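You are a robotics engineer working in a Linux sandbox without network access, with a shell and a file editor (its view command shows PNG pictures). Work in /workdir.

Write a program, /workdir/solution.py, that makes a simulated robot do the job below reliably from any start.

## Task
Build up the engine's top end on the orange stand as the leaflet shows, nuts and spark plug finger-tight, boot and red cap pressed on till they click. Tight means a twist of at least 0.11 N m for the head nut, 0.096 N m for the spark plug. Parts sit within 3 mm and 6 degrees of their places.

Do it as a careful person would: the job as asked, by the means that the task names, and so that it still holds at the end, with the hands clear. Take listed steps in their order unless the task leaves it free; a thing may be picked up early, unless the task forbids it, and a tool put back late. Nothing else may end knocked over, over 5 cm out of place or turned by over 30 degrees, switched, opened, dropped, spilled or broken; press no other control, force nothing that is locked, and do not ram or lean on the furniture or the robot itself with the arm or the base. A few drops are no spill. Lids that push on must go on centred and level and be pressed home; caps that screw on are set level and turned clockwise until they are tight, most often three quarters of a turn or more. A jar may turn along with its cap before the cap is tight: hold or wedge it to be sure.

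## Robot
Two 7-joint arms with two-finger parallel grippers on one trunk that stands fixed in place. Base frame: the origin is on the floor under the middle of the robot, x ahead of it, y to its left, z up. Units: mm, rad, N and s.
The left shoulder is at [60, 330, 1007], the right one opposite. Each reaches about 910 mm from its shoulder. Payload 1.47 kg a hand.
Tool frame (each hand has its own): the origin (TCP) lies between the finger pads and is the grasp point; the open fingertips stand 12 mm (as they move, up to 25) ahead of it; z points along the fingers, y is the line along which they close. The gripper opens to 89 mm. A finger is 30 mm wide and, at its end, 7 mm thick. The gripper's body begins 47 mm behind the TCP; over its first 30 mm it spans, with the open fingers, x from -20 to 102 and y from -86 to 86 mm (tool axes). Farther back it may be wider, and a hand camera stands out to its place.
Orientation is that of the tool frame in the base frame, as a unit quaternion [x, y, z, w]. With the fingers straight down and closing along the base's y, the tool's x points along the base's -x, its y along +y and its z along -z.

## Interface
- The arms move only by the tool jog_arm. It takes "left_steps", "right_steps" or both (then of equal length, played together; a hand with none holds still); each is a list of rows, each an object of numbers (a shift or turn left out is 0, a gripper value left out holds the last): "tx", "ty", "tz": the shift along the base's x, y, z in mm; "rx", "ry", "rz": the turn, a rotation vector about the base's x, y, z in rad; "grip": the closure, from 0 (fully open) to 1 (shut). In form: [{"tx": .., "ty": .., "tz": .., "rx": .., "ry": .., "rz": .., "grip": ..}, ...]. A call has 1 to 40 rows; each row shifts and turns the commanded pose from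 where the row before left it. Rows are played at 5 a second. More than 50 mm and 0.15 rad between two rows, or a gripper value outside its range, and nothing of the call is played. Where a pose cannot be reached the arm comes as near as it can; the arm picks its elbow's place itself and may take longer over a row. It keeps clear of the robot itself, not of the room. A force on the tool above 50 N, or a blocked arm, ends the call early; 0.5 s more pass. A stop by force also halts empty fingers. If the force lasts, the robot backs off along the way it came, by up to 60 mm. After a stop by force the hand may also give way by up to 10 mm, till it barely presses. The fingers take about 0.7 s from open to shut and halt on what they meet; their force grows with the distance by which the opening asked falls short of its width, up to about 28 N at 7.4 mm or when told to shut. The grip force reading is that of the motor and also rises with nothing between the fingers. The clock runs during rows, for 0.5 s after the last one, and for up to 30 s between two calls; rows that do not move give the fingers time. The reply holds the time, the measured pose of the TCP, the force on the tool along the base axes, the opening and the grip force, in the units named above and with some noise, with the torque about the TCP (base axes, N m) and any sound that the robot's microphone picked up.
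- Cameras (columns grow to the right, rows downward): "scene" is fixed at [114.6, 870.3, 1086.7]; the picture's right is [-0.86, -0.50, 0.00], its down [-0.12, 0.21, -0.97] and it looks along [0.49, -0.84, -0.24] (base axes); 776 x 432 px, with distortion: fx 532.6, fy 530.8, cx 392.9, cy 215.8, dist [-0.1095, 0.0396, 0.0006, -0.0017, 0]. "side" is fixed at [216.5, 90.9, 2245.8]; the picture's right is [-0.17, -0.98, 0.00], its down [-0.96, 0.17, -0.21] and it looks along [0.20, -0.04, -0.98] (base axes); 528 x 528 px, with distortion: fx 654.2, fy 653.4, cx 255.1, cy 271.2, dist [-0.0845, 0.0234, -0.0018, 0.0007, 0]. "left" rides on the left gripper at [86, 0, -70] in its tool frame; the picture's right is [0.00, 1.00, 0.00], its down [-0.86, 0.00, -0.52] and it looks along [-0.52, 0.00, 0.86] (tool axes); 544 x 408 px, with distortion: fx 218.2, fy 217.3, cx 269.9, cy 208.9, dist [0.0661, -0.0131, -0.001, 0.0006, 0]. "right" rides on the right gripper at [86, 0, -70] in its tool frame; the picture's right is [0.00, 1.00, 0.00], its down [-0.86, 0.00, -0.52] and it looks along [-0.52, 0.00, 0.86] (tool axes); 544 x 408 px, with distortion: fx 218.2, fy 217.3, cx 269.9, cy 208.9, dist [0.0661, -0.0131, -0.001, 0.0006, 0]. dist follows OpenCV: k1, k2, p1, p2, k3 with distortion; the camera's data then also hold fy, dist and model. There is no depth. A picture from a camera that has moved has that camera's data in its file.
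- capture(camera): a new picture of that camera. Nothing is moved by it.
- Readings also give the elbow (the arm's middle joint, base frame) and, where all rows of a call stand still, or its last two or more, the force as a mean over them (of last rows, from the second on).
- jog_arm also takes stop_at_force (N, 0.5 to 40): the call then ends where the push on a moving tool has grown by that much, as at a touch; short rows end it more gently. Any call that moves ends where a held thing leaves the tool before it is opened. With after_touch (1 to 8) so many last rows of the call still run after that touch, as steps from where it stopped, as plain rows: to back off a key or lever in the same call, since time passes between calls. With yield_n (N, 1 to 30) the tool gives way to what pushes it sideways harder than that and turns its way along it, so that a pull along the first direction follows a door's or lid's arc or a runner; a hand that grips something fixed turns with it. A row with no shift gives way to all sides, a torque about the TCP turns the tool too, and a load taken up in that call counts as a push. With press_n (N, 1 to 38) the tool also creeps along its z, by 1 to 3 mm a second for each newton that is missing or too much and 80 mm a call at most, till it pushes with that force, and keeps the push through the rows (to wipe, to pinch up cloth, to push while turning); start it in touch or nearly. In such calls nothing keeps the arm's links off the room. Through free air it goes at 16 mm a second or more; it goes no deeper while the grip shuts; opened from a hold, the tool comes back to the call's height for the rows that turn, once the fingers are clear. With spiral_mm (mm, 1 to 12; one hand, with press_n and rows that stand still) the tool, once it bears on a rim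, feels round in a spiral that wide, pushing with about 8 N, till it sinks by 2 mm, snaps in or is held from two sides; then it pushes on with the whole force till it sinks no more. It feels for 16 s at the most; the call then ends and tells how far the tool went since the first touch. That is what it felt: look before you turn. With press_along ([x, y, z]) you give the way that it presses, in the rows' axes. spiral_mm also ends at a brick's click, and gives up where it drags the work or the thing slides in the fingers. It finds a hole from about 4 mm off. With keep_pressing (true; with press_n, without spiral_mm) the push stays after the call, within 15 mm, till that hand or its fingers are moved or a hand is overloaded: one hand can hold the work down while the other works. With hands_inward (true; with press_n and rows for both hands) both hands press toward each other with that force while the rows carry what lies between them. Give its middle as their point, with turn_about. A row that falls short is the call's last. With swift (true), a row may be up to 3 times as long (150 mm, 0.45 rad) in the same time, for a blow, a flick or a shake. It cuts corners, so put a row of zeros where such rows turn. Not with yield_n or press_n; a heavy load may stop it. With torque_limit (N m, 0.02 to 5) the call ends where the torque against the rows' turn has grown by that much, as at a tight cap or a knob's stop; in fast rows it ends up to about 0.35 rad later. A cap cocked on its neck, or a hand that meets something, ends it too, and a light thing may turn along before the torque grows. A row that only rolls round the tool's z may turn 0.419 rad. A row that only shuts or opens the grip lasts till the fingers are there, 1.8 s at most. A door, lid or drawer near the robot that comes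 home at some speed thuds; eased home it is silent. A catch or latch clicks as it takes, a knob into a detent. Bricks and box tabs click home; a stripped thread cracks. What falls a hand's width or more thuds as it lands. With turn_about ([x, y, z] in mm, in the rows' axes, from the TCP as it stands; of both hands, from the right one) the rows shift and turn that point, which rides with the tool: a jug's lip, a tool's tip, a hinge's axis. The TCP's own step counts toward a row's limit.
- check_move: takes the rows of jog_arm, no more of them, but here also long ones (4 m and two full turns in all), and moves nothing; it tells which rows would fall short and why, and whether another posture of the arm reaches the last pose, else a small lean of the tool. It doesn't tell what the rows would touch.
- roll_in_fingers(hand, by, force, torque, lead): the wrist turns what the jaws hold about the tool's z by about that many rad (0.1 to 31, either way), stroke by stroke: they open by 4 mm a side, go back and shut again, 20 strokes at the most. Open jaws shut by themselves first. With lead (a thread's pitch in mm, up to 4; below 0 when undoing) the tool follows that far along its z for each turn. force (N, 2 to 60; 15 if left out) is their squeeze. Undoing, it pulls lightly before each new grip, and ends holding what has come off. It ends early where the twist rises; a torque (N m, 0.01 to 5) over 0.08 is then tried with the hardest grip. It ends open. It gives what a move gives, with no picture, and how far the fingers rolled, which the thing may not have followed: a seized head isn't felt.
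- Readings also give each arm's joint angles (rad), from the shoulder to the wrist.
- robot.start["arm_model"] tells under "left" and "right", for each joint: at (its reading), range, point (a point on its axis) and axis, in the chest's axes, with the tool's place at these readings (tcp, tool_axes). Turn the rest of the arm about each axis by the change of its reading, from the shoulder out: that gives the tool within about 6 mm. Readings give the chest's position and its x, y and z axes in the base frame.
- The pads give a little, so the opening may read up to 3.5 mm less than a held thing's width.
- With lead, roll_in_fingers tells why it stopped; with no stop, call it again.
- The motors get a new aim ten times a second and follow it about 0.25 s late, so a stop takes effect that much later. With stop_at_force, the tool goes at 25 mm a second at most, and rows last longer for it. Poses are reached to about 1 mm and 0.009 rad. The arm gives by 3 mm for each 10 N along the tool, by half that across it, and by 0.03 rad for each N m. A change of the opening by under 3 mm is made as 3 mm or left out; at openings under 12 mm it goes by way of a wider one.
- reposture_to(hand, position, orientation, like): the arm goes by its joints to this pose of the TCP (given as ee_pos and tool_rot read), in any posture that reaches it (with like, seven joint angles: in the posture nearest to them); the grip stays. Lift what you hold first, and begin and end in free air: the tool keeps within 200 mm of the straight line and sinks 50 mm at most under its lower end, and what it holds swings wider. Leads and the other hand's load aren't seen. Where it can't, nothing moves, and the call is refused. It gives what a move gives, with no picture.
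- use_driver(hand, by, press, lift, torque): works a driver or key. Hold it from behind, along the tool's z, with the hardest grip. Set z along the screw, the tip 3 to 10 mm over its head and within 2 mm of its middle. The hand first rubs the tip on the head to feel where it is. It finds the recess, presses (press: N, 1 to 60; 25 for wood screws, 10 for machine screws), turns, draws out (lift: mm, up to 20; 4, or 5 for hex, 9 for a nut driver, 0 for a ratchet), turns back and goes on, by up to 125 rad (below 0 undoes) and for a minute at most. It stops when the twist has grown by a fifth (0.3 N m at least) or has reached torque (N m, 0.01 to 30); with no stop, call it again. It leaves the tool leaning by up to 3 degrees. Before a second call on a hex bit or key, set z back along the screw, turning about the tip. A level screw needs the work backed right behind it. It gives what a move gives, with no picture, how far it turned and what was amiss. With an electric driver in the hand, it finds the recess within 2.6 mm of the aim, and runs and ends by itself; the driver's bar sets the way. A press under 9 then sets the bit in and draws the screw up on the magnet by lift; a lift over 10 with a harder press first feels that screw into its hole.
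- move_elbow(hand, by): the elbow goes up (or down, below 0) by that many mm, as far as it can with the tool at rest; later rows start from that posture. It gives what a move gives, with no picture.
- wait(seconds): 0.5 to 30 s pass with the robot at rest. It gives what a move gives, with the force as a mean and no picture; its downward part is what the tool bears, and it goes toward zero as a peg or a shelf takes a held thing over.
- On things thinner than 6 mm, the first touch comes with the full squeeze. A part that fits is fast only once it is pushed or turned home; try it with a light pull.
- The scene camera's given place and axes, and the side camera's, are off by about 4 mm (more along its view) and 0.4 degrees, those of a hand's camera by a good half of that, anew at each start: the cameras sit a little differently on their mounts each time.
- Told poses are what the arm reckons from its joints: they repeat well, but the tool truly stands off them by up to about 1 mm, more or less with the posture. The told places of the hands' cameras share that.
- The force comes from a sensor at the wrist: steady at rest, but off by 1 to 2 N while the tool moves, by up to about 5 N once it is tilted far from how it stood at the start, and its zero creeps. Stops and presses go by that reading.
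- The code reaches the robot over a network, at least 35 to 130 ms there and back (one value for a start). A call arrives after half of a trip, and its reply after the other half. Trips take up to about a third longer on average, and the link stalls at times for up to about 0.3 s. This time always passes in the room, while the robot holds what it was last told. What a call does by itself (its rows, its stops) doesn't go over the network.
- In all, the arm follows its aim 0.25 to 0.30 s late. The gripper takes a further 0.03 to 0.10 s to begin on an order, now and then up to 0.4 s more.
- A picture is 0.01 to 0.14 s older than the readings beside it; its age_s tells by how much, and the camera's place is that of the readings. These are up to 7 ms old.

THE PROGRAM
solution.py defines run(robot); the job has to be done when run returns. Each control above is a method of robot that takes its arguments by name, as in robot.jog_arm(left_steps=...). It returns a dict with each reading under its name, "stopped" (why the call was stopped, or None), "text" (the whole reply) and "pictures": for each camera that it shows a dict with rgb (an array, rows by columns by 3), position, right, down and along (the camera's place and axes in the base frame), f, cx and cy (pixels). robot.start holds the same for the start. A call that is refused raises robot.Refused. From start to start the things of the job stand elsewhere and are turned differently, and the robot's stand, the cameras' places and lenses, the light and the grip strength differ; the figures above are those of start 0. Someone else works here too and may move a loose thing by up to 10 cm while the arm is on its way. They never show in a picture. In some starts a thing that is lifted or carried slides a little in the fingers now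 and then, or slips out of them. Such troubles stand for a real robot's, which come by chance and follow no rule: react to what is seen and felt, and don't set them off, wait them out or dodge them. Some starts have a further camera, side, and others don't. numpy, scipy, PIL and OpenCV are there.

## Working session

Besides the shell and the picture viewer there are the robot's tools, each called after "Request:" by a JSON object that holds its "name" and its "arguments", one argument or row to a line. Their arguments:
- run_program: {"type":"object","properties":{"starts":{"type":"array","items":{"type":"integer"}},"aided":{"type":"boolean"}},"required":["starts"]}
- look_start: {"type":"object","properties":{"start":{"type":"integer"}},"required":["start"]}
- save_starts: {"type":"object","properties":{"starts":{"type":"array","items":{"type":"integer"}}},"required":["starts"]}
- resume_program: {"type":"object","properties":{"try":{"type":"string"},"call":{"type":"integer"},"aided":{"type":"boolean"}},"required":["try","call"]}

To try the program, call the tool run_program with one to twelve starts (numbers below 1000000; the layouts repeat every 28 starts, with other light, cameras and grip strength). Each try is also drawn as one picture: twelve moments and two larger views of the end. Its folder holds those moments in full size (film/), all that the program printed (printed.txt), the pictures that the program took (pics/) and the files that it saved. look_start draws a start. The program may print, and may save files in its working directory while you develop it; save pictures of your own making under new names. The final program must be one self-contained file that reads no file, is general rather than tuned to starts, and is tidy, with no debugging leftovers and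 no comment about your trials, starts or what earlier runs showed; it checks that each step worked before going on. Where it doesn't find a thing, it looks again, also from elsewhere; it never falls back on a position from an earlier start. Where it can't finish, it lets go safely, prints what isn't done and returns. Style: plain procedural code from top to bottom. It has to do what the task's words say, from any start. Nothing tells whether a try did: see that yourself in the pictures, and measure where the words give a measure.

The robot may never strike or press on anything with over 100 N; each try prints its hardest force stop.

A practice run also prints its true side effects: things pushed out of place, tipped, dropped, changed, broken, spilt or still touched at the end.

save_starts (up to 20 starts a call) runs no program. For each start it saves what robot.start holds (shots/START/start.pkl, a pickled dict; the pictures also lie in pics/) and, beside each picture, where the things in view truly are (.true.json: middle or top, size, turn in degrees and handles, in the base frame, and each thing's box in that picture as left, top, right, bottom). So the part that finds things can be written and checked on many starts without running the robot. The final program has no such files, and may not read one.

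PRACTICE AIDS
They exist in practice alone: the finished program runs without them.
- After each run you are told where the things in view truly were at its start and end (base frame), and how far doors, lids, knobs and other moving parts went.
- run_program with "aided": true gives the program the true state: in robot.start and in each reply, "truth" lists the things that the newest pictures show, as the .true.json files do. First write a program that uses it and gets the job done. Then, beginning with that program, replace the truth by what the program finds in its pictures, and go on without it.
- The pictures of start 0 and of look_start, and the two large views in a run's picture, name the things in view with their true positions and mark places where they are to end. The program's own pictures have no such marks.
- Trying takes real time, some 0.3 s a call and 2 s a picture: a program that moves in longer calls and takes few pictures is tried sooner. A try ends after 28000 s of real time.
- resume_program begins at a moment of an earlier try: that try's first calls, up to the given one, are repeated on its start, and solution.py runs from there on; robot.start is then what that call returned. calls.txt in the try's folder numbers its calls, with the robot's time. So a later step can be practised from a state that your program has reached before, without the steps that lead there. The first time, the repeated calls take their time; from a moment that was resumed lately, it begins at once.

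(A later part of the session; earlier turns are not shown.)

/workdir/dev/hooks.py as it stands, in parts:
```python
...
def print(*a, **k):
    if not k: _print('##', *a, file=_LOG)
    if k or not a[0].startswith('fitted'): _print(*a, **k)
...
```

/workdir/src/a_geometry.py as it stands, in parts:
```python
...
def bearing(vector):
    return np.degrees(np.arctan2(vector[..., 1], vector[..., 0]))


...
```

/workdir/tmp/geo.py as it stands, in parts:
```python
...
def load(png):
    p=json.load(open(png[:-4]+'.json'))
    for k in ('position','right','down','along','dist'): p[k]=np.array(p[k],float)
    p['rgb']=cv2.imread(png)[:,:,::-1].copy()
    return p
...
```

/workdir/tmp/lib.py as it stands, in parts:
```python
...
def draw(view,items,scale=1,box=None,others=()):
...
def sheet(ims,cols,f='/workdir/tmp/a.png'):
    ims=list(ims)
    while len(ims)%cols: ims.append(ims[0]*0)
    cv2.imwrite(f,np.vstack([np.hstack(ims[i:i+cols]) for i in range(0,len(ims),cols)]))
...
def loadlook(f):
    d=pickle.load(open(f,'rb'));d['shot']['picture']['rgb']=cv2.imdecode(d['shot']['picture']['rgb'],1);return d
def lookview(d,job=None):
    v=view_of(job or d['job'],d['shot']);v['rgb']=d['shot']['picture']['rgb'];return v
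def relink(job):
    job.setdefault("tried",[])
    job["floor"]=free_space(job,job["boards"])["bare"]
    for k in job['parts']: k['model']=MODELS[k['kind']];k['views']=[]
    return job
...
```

Request:
{"name": "run_program", "arguments": {
  "starts": [124,125,126,127,128,129,130,131,132,133,134,135]
}}

```text
start 124: the program ran to its end; ended at 1261 s after 723 calls; force stops 0; side effects: none; picture: runs/033_start124/film.png
truly, at the start (base frame, mm): crankcase middle [642.0, 32.0, 823.0], turned -89.0 degrees; base gasket middle [615.0, 375.0, 758.0], turned -178.0 degrees; cylinder barrel middle [627.0, 179.0, 779.0], turned -1.0 degrees; hollow dowel middle [513.0, 169.0, 757.0], turned 59.0 degrees; hollow dowel middle [565.0, 136.0, 748.0], turned 42.0 degrees; hollow dowel middle [589.0, 303.0, 757.0], turned -104.0 degrees; hollow dowel middle [543.0, 402.0, 757.0], turned 129.0 degrees; head gasket middle [712.0, -301.0, 756.0], turned -29.0 degrees; cylinder head middle [662.0, -162.0, 762.0], turned -90.0 degrees; copper washer middle [555.0, -132.0, 758.0], turned -90.0 degrees; copper washer middle [555.0, -192.0, 758.0], turned -90.0 degrees; copper washer middle [555.0, -252.0, 758.0], turned -90.0 degrees; copper washer middle [555.0, -312.0, 758.0], turned -90.0 degrees; head nut middle [435.0, -74.0, 751.0], turned -157.0 degrees; head nut middle [496.0, -377.0, 755.0], turned 102.0 degrees; head nut middle [574.0, -402.0, 746.0], turned 112.0 degrees
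truly, at the end (base frame, mm): crankcase middle [623.0, 47.0, 823.0], turned -86.0 degrees; base gasket middle [638.0, 47.0, 817.0], turned -176.0 degrees; cylinder barrel middle [639.0, 41.0, 847.0], turned -85.0 degrees; hollow dowel middle [609.0, 13.0, 877.0], turned 105.0 degrees; hollow dowel middle [609.0, 13.0, 816.0], turned -143.0 degrees; hollow dowel middle [668.0, 82.0, 816.0], turned -168.0 degrees; head gasket middle [639.0, 48.0, 878.0], turned 5.0 degrees; cylinder head middle [638.0, 48.0, 892.0], turned -86.0 degrees; copper washer middle [668.0, 82.0, 894.0], turned -178.0 degrees; copper washer middle [672.0, 17.0, 894.0], turned -144.0 degrees; copper washer middle [604.0, 78.0, 894.0], turned -8.0 degrees; copper washer middle [609.0, 13.0, 894.0], turned -6.0 degrees; head nut middle [673.0, 18.0, 908.0], turned -173.0 degrees; head nut middle [609.0, 13.0, 908.0], turned 103.0 degrees; head nut middle [604.0, 77.0, 908.0], turned 40.0 degrees; head nut middle [668.0, 82.0, 908.0], turned 19.0 degrees
the dowel slipped out of the fingers; trying again
the fingers didn't get hold of the base gasket; trying again
the nut slipped out of the fingers; trying again
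the nut slipped out of the fingers; trying again
the nut can't be taken as it lies; trying again

start 125: the program ran to its end; ended at 1174 s after 677 calls; force stops 0; side effects: none; picture: runs/033_start125/film.png
truly, at the start (base frame, mm): crankcase middle [592.0, 34.0, 823.0], turned -87.0 degrees; base gasket middle [593.0, 393.0, 755.0], turned -107.0 degrees; cylinder barrel middle [613.0, 198.0, 779.0], turned -37.0 degrees; hollow dowel middle [460.0, 222.0, 757.0], turned -21.0 degrees; hollow dowel middle [609.0, 300.0, 757.0], turned -156.0 degrees; hollow dowel middle [521.0, 226.0, 757.0], turned -72.0 degrees; hollow dowel middle [514.0, 150.0, 757.0], turned -37.0 degrees; head gasket middle [650.0, -308.0, 758.0], turned -19.0 degrees; cylinder head middle [601.0, -194.0, 762.0], turned 3.0 degrees; copper washer middle [493.0, -140.0, 758.0], turned -86.0 degrees; copper washer middle [498.0, -200.0, 758.0], turned -86.0 degrees; copper washer middle [503.0, -260.0, 758.0], turned -86.0 degrees; copper washer middle [507.0, -320.0, 758.0], turned -86.0 degrees; head nut middle [515.0, -70.0, 746.0], turned 63.0 degrees; head nut middle [371.0, -256.0, 746.0], turned 9.0 degrees; head nut middle [421.0, -226.0, 755.0], turned 21.0 degrees
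truly, at the end (base frame, mm): crankcase middle [593.0, 34.0, 823.0], turned -87.0 degrees; base gasket middle [608.0, 34.0, 817.0], turned 93.0 degrees; cylinder barrel middle [609.0, 29.0, 847.0], turned -87.0 degrees; hollow dowel middle [578.0, 1.0, 877.0], turned -172.0 degrees; head gasket middle [608.0, 35.0, 878.0], turned 2.0 degrees; cylinder head middle [608.0, 35.0, 892.0], turned 93.0 degrees; copper washer middle [637.0, 69.0, 894.0], turned 177.0 degrees; copper washer middle [577.0, 2.0, 894.0], turned -24.0 degrees; copper washer middle [641.0, 6.0, 894.0], turned -82.0 degrees; head nut middle [574.0, 65.0, 908.0], turned 23.0 degrees; head nut middle [641.0, 5.0, 908.0], turned 4.0 degrees; head nut middle [638.0, 69.0, 908.0], turned 11.0 degrees; head nut middle [577.0, 2.0, 908.0], turned 104.0 degrees; spark plug middle [608.0, 35.0, 922.0], turned 54.0 degrees; plug boot middle [608.0, 35.0, 946.0], turned 158.0 degrees; inlet cap middle [535.0, 31.0, 812.0], turned 126.0 degrees
a pose is out of the arm's reach; trying again
the fingers didn't get hold of the nut; trying again

start 126: the program ran to its end; ended at 1409 s after 924 calls; force stops 0; side effects: none; picture: runs/033_start126/film.png
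truly, at the start (base frame, mm): crankcase middle [625.0, 126.0, 823.0], turned -103.0 degrees; base gasket middle [683.0, 481.0, 755.0], turned 169.0 degrees; cylinder barrel middle [697.0, 331.0, 779.0], turned -70.0 degrees; hollow dowel middle [551.0, 496.0, 757.0], turned -26.0 degrees; hollow dowel middle [523.0, 502.0, 757.0], turned 8.0 degrees; hollow dowel middle [622.0, 232.0, 748.0], turned -172.0 degrees; hollow dowel middle [563.0, 412.0, 757.0], turned -39.0 degrees; head gasket middle [632.0, -201.0, 758.0], turned 104.0 degrees; cylinder head middle [712.0, -62.0, 762.0], turned -90.0 degrees; copper washer middle [605.0, -32.0, 758.0], turned -90.0 degrees; copper washer middle [605.0, -92.0, 758.0], turned -90.0 degrees; copper washer middle [605.0, -152.0, 758.0], turned -90.0 degrees; head nut middle [492.0, 115.0, 746.0], turned -80.0 degrees; head nut middle [775.0, -187.0, 755.0], turned -141.0 degrees; head nut middle [646.0, -125.0, 755.0], turned -93.0 degrees; head nut middle [730.0, -291.0, 751.0], turned -28.0 degrees
truly, at the end (base frame, mm): crankcase middle [625.0, 126.0, 823.0], turned -103.0 degrees; base gasket middle [639.0, 123.0, 817.0], turned -14.0 degrees; cylinder barrel middle [638.0, 117.0, 847.0], turned -104.0 degrees; hollow dowel middle [601.0, 99.0, 816.0], turned 152.0 degrees; hollow dowel middle [622.0, 232.0, 748.0], turned -172.0 degrees; hollow dowel middle [562.0, 413.0, 757.0], turned -39.0 degrees; head gasket middle [632.0, -201.0, 758.0], turned 104.0 degrees; cylinder head middle [712.0, -62.0, 762.0], turned -90.0 degrees; copper washer middle [605.0, -32.0, 758.0], turned -90.0 degrees; copper washer middle [605.0, -92.0, 758.0], turned -90.0 degrees; copper washer middle [605.0, -152.0, 758.0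], turned -90.0 degrees; head nut middle [492.0, 115.0, 746.0], turned -80.0 degrees; head nut middle [775.0, -187.0, 755.0], turned -141.0 degrees; head nut middle [646.0, -125.0, 755.0], turned -93.0 degrees; head nut middle [730.0, -291.0, 751.0], turned -28.0 degrees; spark plug middle [464.0, 300.0, 748.0], turned 131.0 degrees
the fingers met something beside the cap; trying again
the fingers met something beside the cap; trying again
the fingers met something beside the dowel; trying again
the fingers met something beside the dowel; trying again
the fingers met something beside the dowel; trying again
the dowel can't be taken as it lies; trying again
the fingers met something beside the dowel; trying again
the fingers met something beside the dowel; trying again
the fingers met something beside the dowel; trying again
the fingers met something beside the dowel; trying again
the fingers met something beside the dowel; trying again
the fingers met something beside the dowel; trying again
the fingers met something beside the dowel; trying again
the fingers met something beside the dowel; trying again
the fingers met something beside the dowel; trying again
the dowel can't be taken as it lies; trying again
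the dowel can't be taken as it lies; trying again
the dowel can't be taken as it lies; trying again
the dowel can't be taken as it lies; trying again
the fingers met something beside the dowel; trying again
the fingers met something beside the base gasket; trying again
the dowel isn't where it was seen; trying again
the fingers met something beside the dowel; trying again
the fingers met something beside the dowel; trying again
the fingers met something beside the dowel; trying again
the fingers met something beside the dowel; trying again
the fingers met something beside the dowel; trying again
the fingers met something beside the dowel; trying again
the fingers met something beside the dowel; trying again
the dowel can't be taken as it lies; trying again
the fingers met something beside the dowel; trying again
the fingers met something beside the dowel; trying again
the fingers met something beside the dowel; trying again
the fingers met something beside the dowel; trying again
the fingers met something beside the dowel; trying again
the fingers met something beside the dowel; trying again
the fingers didn't get hold of the dowel; trying again
the fingers didn't get hold of the dowel; trying again
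the fingers didn't get hold of the dowel; trying again
the fingers met something beside the dowel; trying again
the fingers met something beside the dowel; trying again
the fingers met something beside the dowel; trying again
stopped: the dowel couldn't be fitted
not done: dowel, dowel, head gasket, head, washer, washer, washer, washer, nut, nut, nut, nut, plug, boot

start 127: the program ran to its end; ended at 1150 s after 648 calls; force stops 0; side effects: none; picture: runs/033_start127/film.png
truly, at the start (base frame, mm): crankcase middle [559.0, 22.0, 823.0], turned -86.0 degrees; base gasket middle [566.0, 351.0, 756.0], turned -12.0 degrees; cylinder barrel middle [620.0, 180.0, 779.0], turned -97.0 degrees; hollow dowel middle [431.0, 450.0, 748.0], turned 117.0 degrees; hollow dowel middle [533.0, 151.0, 757.0], turned -170.0 degrees; hollow dowel middle [381.0, 388.0, 748.0], turned -74.0 degrees; hollow dowel middle [633.0, 437.0, 757.0], turned -179.0 degrees; head gasket middle [661.0, -334.0, 755.0], turned 174.0 degrees; cylinder head middle [620.0, -184.0, 762.0], turned 54.0 degrees; copper washer middle [505.0, -132.0, 758.0], turned -90.0 degrees; copper washer middle [505.0, -192.0, 758.0], turned -90.0 degrees; copper washer middle [505.0, -252.0, 758.0], turned -90.0 degrees; copper washer middle [505.0, -312.0, 758.0], turned -90.0 degrees; head nut middle [440.0, 35.0, 746.0], turned -46.0 degrees; head nut middle [443.0, -326.0, 755.0], turned -102.0 degrees; head nut middle [380.0, -404.0, 746.0], turned -63.0 degrees
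truly, at the end (base frame, mm): crankcase middle [560.0, 22.0, 823.0], turned -86.0 degrees; base gasket middle [576.0, 23.0, 817.0], turned 4.0 degrees; cylinder barrel middle [576.0, 17.0, 847.0], turned -86.0 degrees; hollow dowel middle [605.0, 57.0, 877.0], turned 131.0 degrees; hollow dowel middle [545.0, -11.0, 877.0], turned -143.0 degrees; hollow dowel middle [605.0, 57.0, 816.0], turned -144.0 degrees; hollow dowel middle [545.0, -11.0, 816.0], turned -148.0 degrees; head gasket middle [575.0, 23.0, 878.0], turned -176.0 degrees; cylinder head middle [575.0, 22.0, 892.0], turned 94.0 degrees; copper washer middle [604.0, 57.0, 894.0], turned -162.0 degrees; copper washer middle [528.0, 48.0, 894.0], turned -82.0 degrees; copper washer middle [545.0, -11.0, 894.0], turned -94.0 degrees; copper washer middle [608.0, -7.0, 894.0], turned 7.0 degrees; head nut middle [545.0, -11.0, 908.0], turned 134.0 degrees; head nut middle [541.0, 53.0, 908.0], turned -30.0 degrees; head nut middle [604.0, 57.0, 908.0], turned 132.0 degrees
stopped: it found no way there; nothing moved
not done: boot

start 128: the program ran to its end; ended at 1096 s after 609 calls; force stops 0; side effects: none; picture: runs/033_start128/film.png
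truly, at the start (base frame, mm): crankcase middle [604.0, 121.0, 823.0], turned -92.0 degrees; base gasket middle [615.0, 467.0, 758.0], turned -90.0 degrees; cylinder barrel middle [593.0, 289.0, 779.0], turned -71.0 degrees; hollow dowel middle [383.0, 400.0, 748.0], turned -21.0 degrees; hollow dowel middle [539.0, 449.0, 757.0], turned -29.0 degrees; hollow dowel middle [597.0, 391.0, 757.0], turned -156.0 degrees; hollow dowel middle [501.0, 336.0, 757.0], turned -11.0 degrees; head gasket middle [674.0, -245.0, 751.0], turned 158.0 degrees; cylinder head middle [597.0, -90.0, 762.0], turned -139.0 degrees; copper washer middle [503.0, -33.0, 758.0], turned -93.0 degrees; copper washer middle [500.0, -93.0, 758.0], turned -93.0 degrees; copper washer middle [497.0, -153.0, 758.0], turned -93.0 degrees; copper washer middle [494.0, -213.0, 758.0], turned -93.0 degrees; head nut middle [444.0, 173.0, 746.0], turned 126.0 degrees; head nut middle [386.0, -76.0, 755.0], turned 54.0 degrees; head nut middle [419.0, -212.0, 756.0], turned -13.0 degrees
truly, at the end (base frame, mm): crankcase middle [604.0, 120.0, 823.0], turned -92.0 degrees; base gasket middle [618.0, 121.0, 817.0], turned -2.0 degrees; cylinder barrel middle [619.0, 114.0, 847.0], turned -92.0 degrees; hollow dowel middle [586.0, 89.0, 816.0], turned 77.0 degrees; hollow dowel middle [651.0, 151.0, 816.0], turned 10.0 degrees; hollow dowel middle [586.0, 89.0, 877.0], turned -75.0 degrees; head gasket middle [618.0, 121.0, 878.0], turned 178.0 degrees; cylinder head middle [619.0, 120.0, 892.0], turned -91.0 degrees; copper washer middle [588.0, 152.0, 894.0], turned -83.0 degrees; copper washer middle [586.0, 89.0, 894.0], turned 24.0 degrees; copper washer middle [652.0, 151.0, 894.0], turned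 -151.0 degrees; copper washer middle [650.0, 86.0, 894.0], turned 79.0 degrees; head nut middle [586.0, 89.0, 908.0], turned 57.0 degrees; head nut middle [652.0, 151.0, 908.0], turned 10.0 degrees; head nut middle [650.0, 87.0, 908.0], turned 79.0 degrees; head nut middle [588.0, 153.0, 908.0], turned 171.0 degrees
the nut can't be taken as it lies; trying again

start 129: the program ran to its end; ended at 1115 s after 622 calls; force stops 0; side effects: none; picture: runs/033_start129/film.png
truly, at the start (base frame, mm): crankcase middle [683.0, 33.0, 823.0], turned -18.0 degrees; base gasket middle [715.0, 367.0, 758.0], turned -90.0 degrees; cylinder barrel middle [685.0, 241.0, 779.0], turned -83.0 degrees; hollow dowel middle [529.0, 180.0, 757.0], turned 172.0 degrees; hollow dowel middle [481.0, 179.0, 748.0], turned -75.0 degrees; hollow dowel middle [628.0, 373.0, 757.0], turned -33.0 degrees; hollow dowel middle [613.0, 429.0, 757.0], turned 169.0 degrees; head gasket middle [695.0, -355.0, 755.0], turned 158.0 degrees; cylinder head middle [572.0, -389.0, 762.0], turned 1.0 degrees; copper washer middle [601.0, -136.0, 758.0], turned -88.0 degrees; copper washer middle [602.0, -196.0, 758.0], turned -88.0 degrees; copper washer middle [604.0, -256.0, 758.0], turned -88.0 degrees; copper washer middle [606.0, -316.0, 758.0], turned -88.0 degrees; head nut middle [547.0, -95.0, 755.0], turned -8.0 degrees; head nut middle [565.0, -174.0, 755.0], turned 118.0 degrees; head nut middle [478.0, -221.0, 746.0], turned -173.0 degrees
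truly, at the end (base frame, mm): crankcase middle [643.0, 33.0, 823.0], turned -16.0 degrees; base gasket middle [648.0, 48.0, 817.0], turned 74.0 degrees; cylinder barrel middle [654.0, 46.0, 847.0], turned -16.0 degrees; hollow dowel middle [669.0, 8.0, 816.0], turned -28.0 degrees; hollow dowel middle [625.0, 87.0, 816.0], turned -163.0 degrees; head gasket middle [647.0, 48.0, 878.0], turned -106.0 degrees; cylinder head middle [647.0, 48.0, 892.0], turned -16.0 degrees; copper washer middle [626.0, 88.0, 894.0], turned -99.0 degrees; copper washer middle [686.0, 70.0, 894.0], turned -59.0 degrees; copper washer middle [669.0, 7.0, 894.0], turned -74.0 degrees; copper washer middle [608.0, 26.0, 894.0], turned -100.0 degrees; head nut middle [687.0, 69.0, 908.0], turned -29.0 degrees; head nut middle [625.0, 87.0, 908.0], turned 83.0 degrees; head nut middle [607.0, 25.0, 908.0], turned -23.0 degrees; head nut middle [669.0, 8.0, 908.0], turned 128.0 degrees; spark plug middle [647.0, 48.0, 922.0], turned 44.0 degrees

start 130: the program ran to its end; ended at 1200 s after 666 calls; force stops 0; side effects: none; picture: runs/033_start130/film.png
truly, at the start (base frame, mm): crankcase middle [669.0, 29.0, 823.0], turned -86.0 degrees; base gasket middle [715.0, 367.0, 758.0], turned -90.0 degrees; cylinder barrel middle [681.0, 201.0, 779.0], turned -31.0 degrees; hollow dowel middle [564.0, 272.0, 757.0], turned 26.0 degrees; hollow dowel middle [560.0, 189.0, 757.0], turned -69.0 degrees; hollow dowel middle [608.0, 420.0, 757.0], turned 39.0 degrees; hollow dowel middle [649.0, 460.0, 746.0], turned 179.0 degrees; head gasket middle [630.0, -369.0, 754.0], turned 40.0 degrees; cylinder head middle [716.0, -184.0, 762.0], turned -102.0 degrees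; copper washer middle [608.0, -143.0, 758.0], turned -88.0 degrees; copper washer middle [611.0, -203.0, 758.0], turned -88.0 degrees; copper washer middle [613.0, -263.0, 758.0], turned -88.0 degrees; copper washer middle [615.0, -323.0, 759.0], turned -89.0 degrees; head nut middle [578.0, -109.0, 755.0], turned -38.0 degrees; head nut middle [715.0, -351.0, 755.0], turned 103.0 degrees; head nut middle [516.0, -249.0, 755.0], turned 15.0 degrees
truly, at the end (base frame, mm): crankcase middle [624.0, 49.0, 823.0], turned -86.0 degrees; base gasket middle [639.0, 51.0, 817.0], turned -176.0 degrees; cylinder barrel middle [640.0, 45.0, 847.0], turned -86.0 degrees; hollow dowel middle [669.0, 85.0, 816.0], turned 17.0 degrees; hollow dowel middle [609.0, 17.0, 877.0], turned -142.0 degrees; hollow dowel middle [610.0, 17.0, 816.0], turned 162.0 degrees; hollow dowel middle [669.0, 85.0, 877.0], turned 173.0 degrees; head gasket middle [640.0, 51.0, 878.0], turned 4.0 degrees; cylinder head middle [638.0, 51.0, 892.0], turned -86.0 degrees; copper washer middle [668.0, 85.0, 894.0], turned -161.0 degrees; copper washer middle [610.0, 16.0, 894.0], turned -72.0 degrees; copper washer middle [605.0, 80.0, 894.0], turned -7.0 degrees; copper washer middle [674.0, 21.0, 894.0], turned 92.0 degrees; head nut middle [609.0, 16.0, 908.0], turned 66.0 degrees; head nut middle [673.0, 21.0, 908.0], turned 123.0 degrees; head nut middle [668.0, 85.0, 908.0], turned 77.0 degrees
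the fingers didn't get hold of the base gasket; trying again
the fingers didn't get hold of the base gasket; trying again
the fingers didn't get hold of the base gasket; trying again

start 131: the program ran to its end; ended at 1474 s after 855 calls; force stops 0; side effects: none; picture: runs/033_start131/film.png
truly, at the start (base frame, mm): crankcase middle [717.0, 127.0, 823.0], turned -78.0 degrees; base gasket middle [641.0, 459.0, 756.0], turned -70.0 degrees; cylinder barrel middle [682.0, 329.0, 779.0], turned -93.0 degrees; hollow dowel middle [536.0, 554.0, 746.0], turned -180.0 degrees; hollow dowel middle [572.0, 551.0, 746.0], turned -174.0 degrees; hollow dowel middle [632.0, 551.0, 748.0], turned 156.0 degrees; hollow dowel middle [483.0, 530.0, 748.0], turned 154.0 degrees; head gasket middle [680.0, -186.0, 755.0], turned 20.0 degrees; cylinder head middle [712.0, -62.0, 762.0], turned -90.0 degrees; copper washer middle [605.0, -32.0, 758.0], turned -90.0 degrees; copper washer middle [605.0, -92.0, 758.0], turned -90.0 degrees; copper washer middle [605.0, -152.0, 758.0], turned -90.0 degrees; copper washer middle [605.0, -212.0, 758.0], turned -90.0 degrees; head nut middle [504.0, 100.0, 746.0], turned 124.0 degrees; head nut middle [505.0, -140.0, 755.0], turned 132.0 degrees; head nut middle [752.0, -294.0, 746.0], turned 92.0 degrees
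truly, at the end (base frame, mm): crankcase middle [662.0, 139.0, 823.0], turned -78.0 degrees; base gasket middle [677.0, 142.0, 817.0], turned -168.0 degrees; cylinder barrel middle [679.0, 136.0, 847.0], turned -79.0 degrees; hollow dowel middle [702.0, 180.0, 816.0], turned 52.0 degrees; hollow dowel middle [652.0, 104.0, 877.0], turned 22.0 degrees; hollow dowel middle [653.0, 104.0, 816.0], turned 105.0 degrees; hollow dowel middle [703.0, 180.0, 877.0], turned 67.0 degrees; head gasket middle [677.0, 143.0, 878.0], turned -79.0 degrees; cylinder head middle [677.0, 142.0, 892.0], turned -79.0 degrees; copper washer middle [702.0, 180.0, 894.0], turned 168.0 degrees; copper washer middle [640.0, 167.0, 894.0], turned -58.0 degrees; copper washer middle [716.0, 117.0, 894.0], turned -123.0 degrees; copper washer middle [653.0, 104.0, 894.0], turned -20.0 degrees; head nut middle [639.0, 167.0, 908.0], turned 140.0 degrees; head nut middle [652.0, 104.0, 908.0], turned 109.0 degrees; head nut middle [715.0, 117.0, 908.0], turned -167.0 degrees
the barrel slipped out of the fingers; trying again
the barrel slipped out of the fingers; trying again
the nut doesn't take the thread; trying again
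the nut can't be taken as it lies; trying again
the nut can't be taken as it lies; trying again
the nut can't be taken as it lies; trying again

start 132: the program ran to its end; ended at 1113 s after 658 calls; force stops 0; side effects: none; picture: runs/033_start132/film.png
truly, at the start (base frame, mm): crankcase middle [667.0, 138.0, 823.0], turned -92.0 degrees; base gasket middle [664.0, 477.0, 758.0], turned -91.0 degrees; cylinder barrel middle [684.0, 297.0, 779.0], turned 91.0 degrees; hollow dowel middle [486.0, 301.0, 757.0], turned 10.0 degrees; hollow dowel middle [544.0, 266.0, 757.0], turned -66.0 degrees; hollow dowel middle [542.0, 516.0, 757.0], turned -29.0 degrees; hollow dowel middle [485.0, 247.0, 748.0], turned 61.0 degrees; head gasket middle [630.0, -162.0, 755.0], turned -3.0 degrees; cylinder head middle [653.0, -48.0, 762.0], turned -85.0 degrees; copper washer middle [544.0, -27.0, 758.0], turned -85.0 degrees; copper washer middle [548.0, -86.0, 758.0], turned -85.0 degrees; copper washer middle [553.0, -146.0, 758.0], turned -85.0 degrees; copper washer middle [558.0, -206.0, 758.0], turned -85.0 degrees; head nut middle [464.0, 87.0, 746.0], turned -154.0 degrees; head nut middle [729.0, -194.0, 755.0], turned -172.0 degrees; head nut middle [432.0, -209.0, 752.0], turned 112.0 degrees
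truly, at the end (base frame, mm): crankcase middle [667.0, 138.0, 823.0], turned -92.0 degrees; base gasket middle [681.0, 137.0, 817.0], turned 177.0 degrees; cylinder barrel middle [681.0, 131.0, 847.0], turned -92.0 degrees; hollow dowel middle [715.0, 168.0, 816.0], turned 144.0 degrees; hollow dowel middle [715.0, 168.0, 877.0], turned -9.0 degrees; hollow dowel middle [648.0, 107.0, 816.0], turned -10.0 degrees; hollow dowel middle [648.0, 107.0, 877.0], turned 129.0 degrees; head gasket middle [682.0, 137.0, 878.0], turned 87.0 degrees; cylinder head middle [682.0, 138.0, 892.0], turned -92.0 degrees; copper washer middle [651.0, 171.0, 894.0], turned -92.0 degrees; copper washer middle [712.0, 104.0, 894.0], turned 29.0 degrees; copper washer middle [715.0, 168.0, 894.0], turned -174.0 degrees; copper washer middle [648.0, 107.0, 894.0], turned -44.0 degrees; head nut middle [715.0, 168.0, 908.0], turned 7.0 degrees; head nut middle [651.0, 171.0, 908.0], turned 81.0 degrees; head nut middle [648.0, 107.0, 908.0], turned 40.0 degrees
the dowel slipped out of the fingers; trying again

start 133: the program ran to its end; ended at 1504 s after 835 calls; force stops 0; side effects: none; picture: runs/033_start133/film.png
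truly, at the start (base frame, mm): crankcase middle [619.0, 29.0, 823.0], turned -101.0 degrees; base gasket middle [571.0, 375.0, 757.0], turned 12.0 degrees; cylinder barrel middle [612.0, 216.0, 779.0], turned -90.0 degrees; hollow dowel middle [422.0, 122.0, 746.0], turned 177.0 degrees; hollow dowel middle [484.0, 239.0, 757.0], turned -169.0 degrees; hollow dowel middle [467.0, 317.0, 757.0], turned 147.0 degrees; hollow dowel middle [372.0, 276.0, 746.0], turned 102.0 degrees; head gasket middle [481.0, -384.0, 750.0], turned -75.0 degrees; cylinder head middle [576.0, -161.0, 762.0], turned -93.0 degrees; copper washer middle [509.0, -136.0, 758.0], turned -93.0 degrees; copper washer middle [506.0, -195.0, 758.0], turned -93.0 degrees; copper washer middle [503.0, -255.0, 758.0], turned -93.0 degrees; copper washer middle [499.0, -315.0, 758.0], turned -93.0 degrees; head nut middle [429.0, 51.0, 746.0], turned 94.0 degrees; head nut middle [615.0, -342.0, 755.0], turned -149.0 degrees; head nut middle [591.0, -249.0, 755.0], turned 50.0 degrees
truly, at the end (base frame, mm): crankcase middle [619.0, 30.0, 823.0], turned -100.0 degrees; base gasket middle [634.0, 27.0, 817.0], turned -11.0 degrees; cylinder barrel middle [633.0, 22.0, 847.0], turned -100.0 degrees; hollow dowel middle [671.0, 53.0, 877.0], turned 160.0 degrees; hollow dowel middle [597.0, 2.0, 877.0], turned 69.0 degrees; head gasket middle [457.0, -108.0, 753.0], turned -121.0 degrees; cylinder head middle [634.0, 27.0, 890.0], turned -100.0 degrees; copper washer middle [596.0, 2.0, 892.0], turned 84.0 degrees; copper washer middle [670.0, 53.0, 892.0], turned 138.0 degrees; copper washer middle [659.0, -10.0, 892.0], turned -87.0 degrees; copper washer middle [607.0, 64.0, 892.0], turned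 -18.0 degrees; head nut middle [607.0, 64.0, 907.0], turned -23.0 degrees; head nut middle [659.0, -10.0, 907.0], turned 43.0 degrees; head nut middle [670.0, 53.0, 907.0], turned -4.0 degrees; head nut middle [596.0, 1.0, 907.0], turned 42.0 degrees; spark plug middle [634.0, 27.0, 921.0], turned -178.0 degrees
the fingers didn't get hold of the base gasket; trying again
the fingers didn't get hold of the base gasket; trying again
the barrel slipped out of the fingers; trying again
the dowel isn't where it was seen; trying again
the head gasket slipped out of the fingers over its place
the fingers met something beside the washer; trying again
the fingers met something beside the washer; trying again
the fingers met something beside the washer; trying again
the fingers met something beside the washer; trying again

start 134: the program ran to its end; ended at 1096 s after 622 calls; force stops 0; side effects: none; picture: runs/033_start134/film.png
truly, at the start (base frame, mm): crankcase middle [681.0, 185.0, 823.0], turned -83.0 degrees; base gasket middle [652.0, 587.0, 751.0], turned -100.0 degrees; cylinder barrel middle [712.0, 384.0, 779.0], turned -173.0 degrees; hollow dowel middle [573.0, 502.0, 757.0], turned 56.0 degrees; hollow dowel middle [541.0, 506.0, 757.0], turned 42.0 degrees; hollow dowel middle [531.0, 455.0, 757.0], turned -75.0 degrees; hollow dowel middle [580.0, 569.0, 757.0], turned 105.0 degrees; head gasket middle [683.0, -197.0, 755.0], turned -88.0 degrees; cylinder head middle [695.0, -31.0, 762.0], turned -154.0 degrees; copper washer middle [611.0, 7.0, 758.0], turned -92.0 degrees; copper washer middle [609.0, -53.0, 758.0], turned -92.0 degrees; copper washer middle [607.0, -113.0, 758.0], turned -92.0 degrees; copper washer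 middle [605.0, -173.0, 758.0], turned -92.0 degrees; head nut middle [523.0, 127.0, 746.0], turned -86.0 degrees; head nut middle [571.0, -11.0, 755.0], turned -144.0 degrees; head nut middle [534.0, -49.0, 756.0], turned -23.0 degrees
truly, at the end (base frame, mm): crankcase middle [681.0, 185.0, 823.0], turned -83.0 degrees; base gasket middle [695.0, 187.0, 817.0], turned -172.0 degrees; cylinder barrel middle [697.0, 181.0, 847.0], turned -82.0 degrees; hollow dowel middle [723.0, 223.0, 816.0], turned -93.0 degrees; hollow dowel middle [723.0, 223.0, 877.0], turned -72.0 degrees; hollow dowel middle [668.0, 152.0, 877.0], turned -154.0 degrees; hollow dowel middle [668.0, 151.0, 816.0], turned 140.0 degrees; head gasket middle [696.0, 187.0, 878.0], turned 7.0 degrees; cylinder head middle [695.0, 188.0, 892.0], turned -83.0 degrees; copper washer middle [723.0, 223.0, 894.0], turned 162.0 degrees; copper washer middle [660.0, 215.0, 894.0], turned -90.0 degrees; copper washer middle [732.0, 160.0, 894.0], turned -86.0 degrees; copper washer middle [668.0, 152.0, 894.0], turned -104.0 degrees; head nut middle [668.0, 152.0, 908.0], turned 167.0 degrees; head nut middle [731.0, 160.0, 908.0], turned 128.0 degrees; head nut middle [660.0, 215.0, 908.0], turned -19.0 degrees
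the nut can't be taken as it lies; trying again

start 135: the program ran to its end; ended at 1295 s after 762 calls; force stops 1, the hardest at 50 N; side effects: none; picture: runs/033_start135/film.png
truly, at the start (base frame, mm): crankcase middle [760.0, 91.0, 823.0], turned -91.0 degrees; base gasket middle [690.0, 455.0, 754.0], turned -145.0 degrees; cylinder barrel middle [826.0, 242.0, 779.0], turned -172.0 degrees; hollow dowel middle [649.0, 229.0, 757.0], turned 91.0 degrees; hollow dowel middle [623.0, 316.0, 757.0], turned -142.0 degrees; hollow dowel middle [591.0, 197.0, 757.0], turned 48.0 degrees; hollow dowel middle [618.0, 369.0, 757.0], turned 157.0 degrees; head gasket middle [775.0, -312.0, 754.0], turned -33.0 degrees; cylinder head middle [744.0, -135.0, 762.0], turned -88.0 degrees; copper washer middle [655.0, -82.0, 758.0], turned -90.0 degrees; copper washer middle [655.0, -142.0, 758.0], turned -90.0 degrees; copper washer middle [655.0, -202.0, 758.0], turned -90.0 degrees; copper washer middle [655.0, -262.0, 758.0], turned -90.0 degrees; head nut middle [765.0, -52.0, 755.0], turned 15.0 degrees; head nut middle [526.0, -293.0, 746.0], turned -150.0 degrees; head nut middle [669.0, -315.0, 755.0], turned -110.0 degrees
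truly, at the end (base frame, mm): crankcase middle [649.0, 103.0, 823.0], turned -91.0 degrees; base gasket middle [664.0, 101.0, 817.0], turned -91.0 degrees; cylinder barrel middle [664.0, 96.0, 847.0], turned -92.0 degrees; hollow dowel middle [697.0, 133.0, 877.0], turned -95.0 degrees; hollow dowel middle [631.0, 71.0, 816.0], turned -86.0 degrees; hollow dowel middle [631.0, 71.0, 877.0], turned -59.0 degrees; hollow dowel middle [697.0, 133.0, 816.0], turned 7.0 degrees; head gasket middle [664.0, 102.0, 878.0], turned -2.0 degrees; cylinder head middle [664.0, 102.0, 892.0], turned -92.0 degrees; copper washer middle [696.0, 134.0, 894.0], turned -169.0 degrees; copper washer middle [633.0, 135.0, 894.0], turned -119.0 degrees; copper washer middle [631.0, 71.0, 894.0], turned -50.0 degrees; copper washer middle [695.0, 69.0, 894.0], turned 7.0 degrees; head nut middle [697.0, 134.0, 908.0], turned 70.0 degrees; head nut middle [633.0, 135.0, 908.0], turned 20.0 degrees; head nut middle [695.0, 70.0, 908.0], turned 121.0 degrees
the dowel slipped out of the fingers; trying again
the dowel slipped out of the fingers; trying again
the washer can't be taken as it lies; trying again
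the washer can't be taken as it lies; trying again
the fingers met something beside the plug; trying again
the fingers met something beside the plug; trying again
```

```bash
cd /workdir/tmp; grep -E "board error|SURVEY" ../runs/033_start*/log.txt | sed 's/.*033_//' | cut -c1-100 | paste - - ; grep -B12 "board error" ../runs/033_start126/log.txt | sed -E 's/ J \[[^]]*\]//; s/ +/ /g' | cut -c1-170; ./lg 033_start126 SURVEY "STEP 1 " | head -40
```

```text
start124/log.txt:  board error -1.2 741.7319922664091	start124/log.txt: SURVEY [658.4  32.3 740.5] az-89.0 tilt0.0 69.4
start125/log.txt:  board error -1.3 741.0009739425645	start125/log.txt: SURVEY [608.2  35.6 739.7] az-86.5 tilt0.0 63.1
start126/log.txt:  board error 0.6 739.3218780241425	start126/log.txt: SURVEY [639.7 123.  739.9] az-103.1 tilt0.0 145.9
start127/log.txt:  board error -0.8 740.9020801442264	start127/log.txt: SURVEY [574.5  22.5 740.1] az-86.6 tilt0.0 65.4
start128/log.txt:  board error 1.7 738.2400400808934	start128/log.txt: SURVEY [619.5 120.  739.9] az-92.5 tilt0.0 61.7
start129/log.txt:  board error -0.8 740.8669412537278	start129/log.txt: SURVEY [688.3  47.5 740. ] az-17.7 tilt0.0 67.1
start130/log.txt:  board error -0.3 739.8213328155342	start130/log.txt: SURVEY [684.4  30.4 739.5] az-85.8 tilt0.0 65.2
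start131/log.txt:  board error 0.3 739.895256025809	start131/log.txt: SURVEY [731.8 130.5 740.1] az-78.3 tilt0.0 66.8
start132/log.txt:  board error -0.8 740.4499410553351	start132/log.txt: SURVEY [681.5 137.4 739.6] az-92.4 tilt0.0 63.3
start133/log.txt:  board error -1.4 741.0925728103368	start133/log.txt: SURVEY [633.3  24.3 739.7] az-100.6 tilt0.0 62.9
start134/log.txt:  board error -0.5 739.8210297226387	start134/log.txt: SURVEY [695.5 186.9 739.3] az-83.1 tilt0.0 61.1
start135/log.txt:  board error -0.2 739.8241681084642	start135/log.txt: SURVEY [774.6  91.2 739.6] az-91.1 tilt0.0 67.2
 .35 r j14 [620.2 -55.8 902.1] ln31 tw-13 F [0.6, -0.7, 0.8] Mz 0.05 op 88.7 
 look 8 ['sweep']
 .38 r j9 [ 620.1 -250.7 902.3] ln31 tw-4 F [0.5, -1.1, 0.4] Mz 0.08 op 88.7 
 look 9 ['sweep']
 .41 r j9 [ 409.9 -251.2 901.4] ln31 tw-7 F [0.9, -1.2, 0.3] Mz 0.1 op 88.7 
 look 10 ['sweep']
 .44 r j9 [411. -59.6 902.2] ln31 tw-19 F [0.2, -0.9, 0.8] Mz 0.06 op 88.7 
 look 11 ['sweep']
 .77 r j10 [ 520.3 -252.2 791.6] ln0 tw-0 F [-0.4, 0.0, -0.1] Mz 0.0 op 19.7 
 .78 r j9 [ 520.1 -251.9 774.4] ln0 tw-0 F [-1.3, 0.1, 1.5] Mz 0.0 op 19.7 stopped in row 6 (right hand): FORCE
 .80 r j5 [ 520. -251.9 774.4] ln0 tw-0 F [-0.4, 0.3, -0.3] Mz 0.0 op 19.7 stopped in row 2 (right hand): FORCE
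 .81 r j2 [ 520.1 -250.6 805.9] ln0 tw-0 F [-1.0, 0.3, 0.1] Mz -0.01 op 19.7 
 board error 0.6 739.3218780241425
 SURVEY [639.7 123. 739.9] az-103.1 tilt0.0 145.9
 STEP 0 cap t 145.9 real 404
#22 again cap 0.95 [557.2 375.7 756.2] az1.8 tilt3.6 d [0.4 -0.3 0.7]
#23 again cap 0.89 [557.4 375.6 755.7] az1.5 tilt0.3 d [0.1 -0. -0.5]
 .189 l j6 [557.7 374.7 780.7] ln0 tw-3 F [-0.2, 0.0, 0.8] Mz 0.01 op 45.2 @6: FORCE
 .190 l j2 [557.6 374.8 780.7] ln0 tw-3 F [0.1, -0.4, 0.6] Mz 0.0 op 45.2 @2: FORCE
## the fingers met something beside the cap; trying again
#24 again cap 0.96 [558.9 375.6 759.] az-2.7 tilt2.9 d [1.5 -0. 3.3]
#25 again cap 0.95 [558. 375.6 757.] az-2.6 tilt0.5 d [-0.9 -0. -2.]
 .200 l j6 [558.2 374.2 780.3] ln0 tw-23 F [0.3, -0.5, 0.5] Mz -0.01 op 45.2 @6: FORCE
## the fingers met something beside the cap; trying again
#26 again cap 0.94 [559.1 374.8 759.3] az-6.9 tilt1.9 d [1.1 -0.8 2.4]
#27 again cap 0.96 [558.3 375.3 757.3] az-9.6 tilt0.3 d [-0.8 0.5 -2.1]
#28 load 0.62/0.74/0.74 d [-0.1 0.1 1.4] a9.5 [569. 139. 828.7]
#29 load 0.70/0.72/0.72 d [0.2 -0.1 0.3] a0.6 [567.6 140. 829.5]
 lower to 830.8
 .224 l j4 [566.3 140.3 833.4] ln9 tw8 F [0.3, -0.7, 0.7] Mz 0.0 op 30.7 @4: FORCE
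 .232 l j3 [567. 140. 830.5] ln9 tw7 F [-0.2, -0.5, 0.8] Mz 0.01 op 30.7 went [0.6, -0.1, -2.0] | heard: snap | @3: SANK
 lowered True
#30 seen cap ['0.96/1.00', '0.95/1.00'] [0.1 -0.3 1.3] az-0.4 tilt1.2
## fitted: cap
 STEP 1 dowel t 233.8 real 583
```

```bash
cd /workdir/tmp; grep -A24 "board error" ../runs/033_start126/log.txt | grep -E "search" ; grep -A22 SURVEY ../runs/033_start126/log.txt | grep -E "^    [a-z]" ; cat > w5.py <<'EOF'
from lib import *
run='/workdir/runs/'+sys.argv[1]+'/'
W=relink(pickle.load(open(run+'world.pkl','rb')))
print([(b['pose'][:3,3],bearing(b['pose'][:3,0]),b['score'],len(b['model']['solids'])) for b in W['boards']])
for c in W['clutter']: print(c['kind'],c['model']['corners'].min(0),c['model']['corners'].max(0))
ims=[]
for i in sys.argv[2:]:
    v=lookview(loadlook(run+'look%03d.pkl'%int(i)),W)
    ims.append(draw(v,W['parts']+[dict(b,model=dict(b['model'],edges=[])) for b in W['boards']],1.4))
sheet(ims,2)
EOF
python w5.py 033_start126 3 4 6 22
```

```text
  search {'dowel': 2}
    barrel 0.88 [694.4 336.8 779.6] az-69.7 tilt0.2
    head 0.71 [711.8 -61.8 761.5] az-90.2 tilt0.2
    base gasket 0.89 [682.1 482.  755.4] az168.6 tilt5.7
    head gasket 0.57 [ 630.4 -200.4  755.4] az103.6 tilt6.4
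    cap 0.85 [556.9 375.9 755.4] az-0.0 tilt0.1
    boot 0.96 [492.5 540.8 759.7] az-50.4 tilt90.1
    nut 0.88 [ 729.2 -290.8  750.7] az-124.3 tilt120.5
    nut 0.89 [492.2 115.6 745.7] az-168.2 tilt87.9
    nut 0.87 [ 774.3 -187.6  755.8] az128.4 tilt89.2
    nut 0.92 [ 646.1 -124.4  756.2] az176.6 tilt90.5
    plug 0.39 [463.5 300.7 749.1] az-145.7 tilt93.6
    washer 0.79 [604.9 -31.8 757.5] az0.0 tilt0.6
    washer 0.76 [604.6 -91.9 757.6] az0.0 tilt0.7
    washer 0.71 [ 604.7 -151.6  757.7] az-0.0 tilt0.3
    washer 0.42 [865.4  98.9 747.5] az22.3 tilt72.4
    dowel 0.42 [621.3 233.  748.5] az0.0 tilt0.1
    dowel 0.31 [530.7 302.9 749.2] az0.0 tilt0.0
    dowel 0.30 [553.5 496.5 747.5] az0.0 tilt0.0
    dowel 0.28 [524.4 502.4 747.5] az0.0 tilt0.0
[(array([ 639.92, -131.92,  739.95]), np.float64(-0.08355962010392091), np.float64(0.3880599244302439), 15)]
rag [728.   556.   739.95] [877.   741.   799.95]
leaflet [832.   -23.   739.95] [1056.    473.   1009.95]
```

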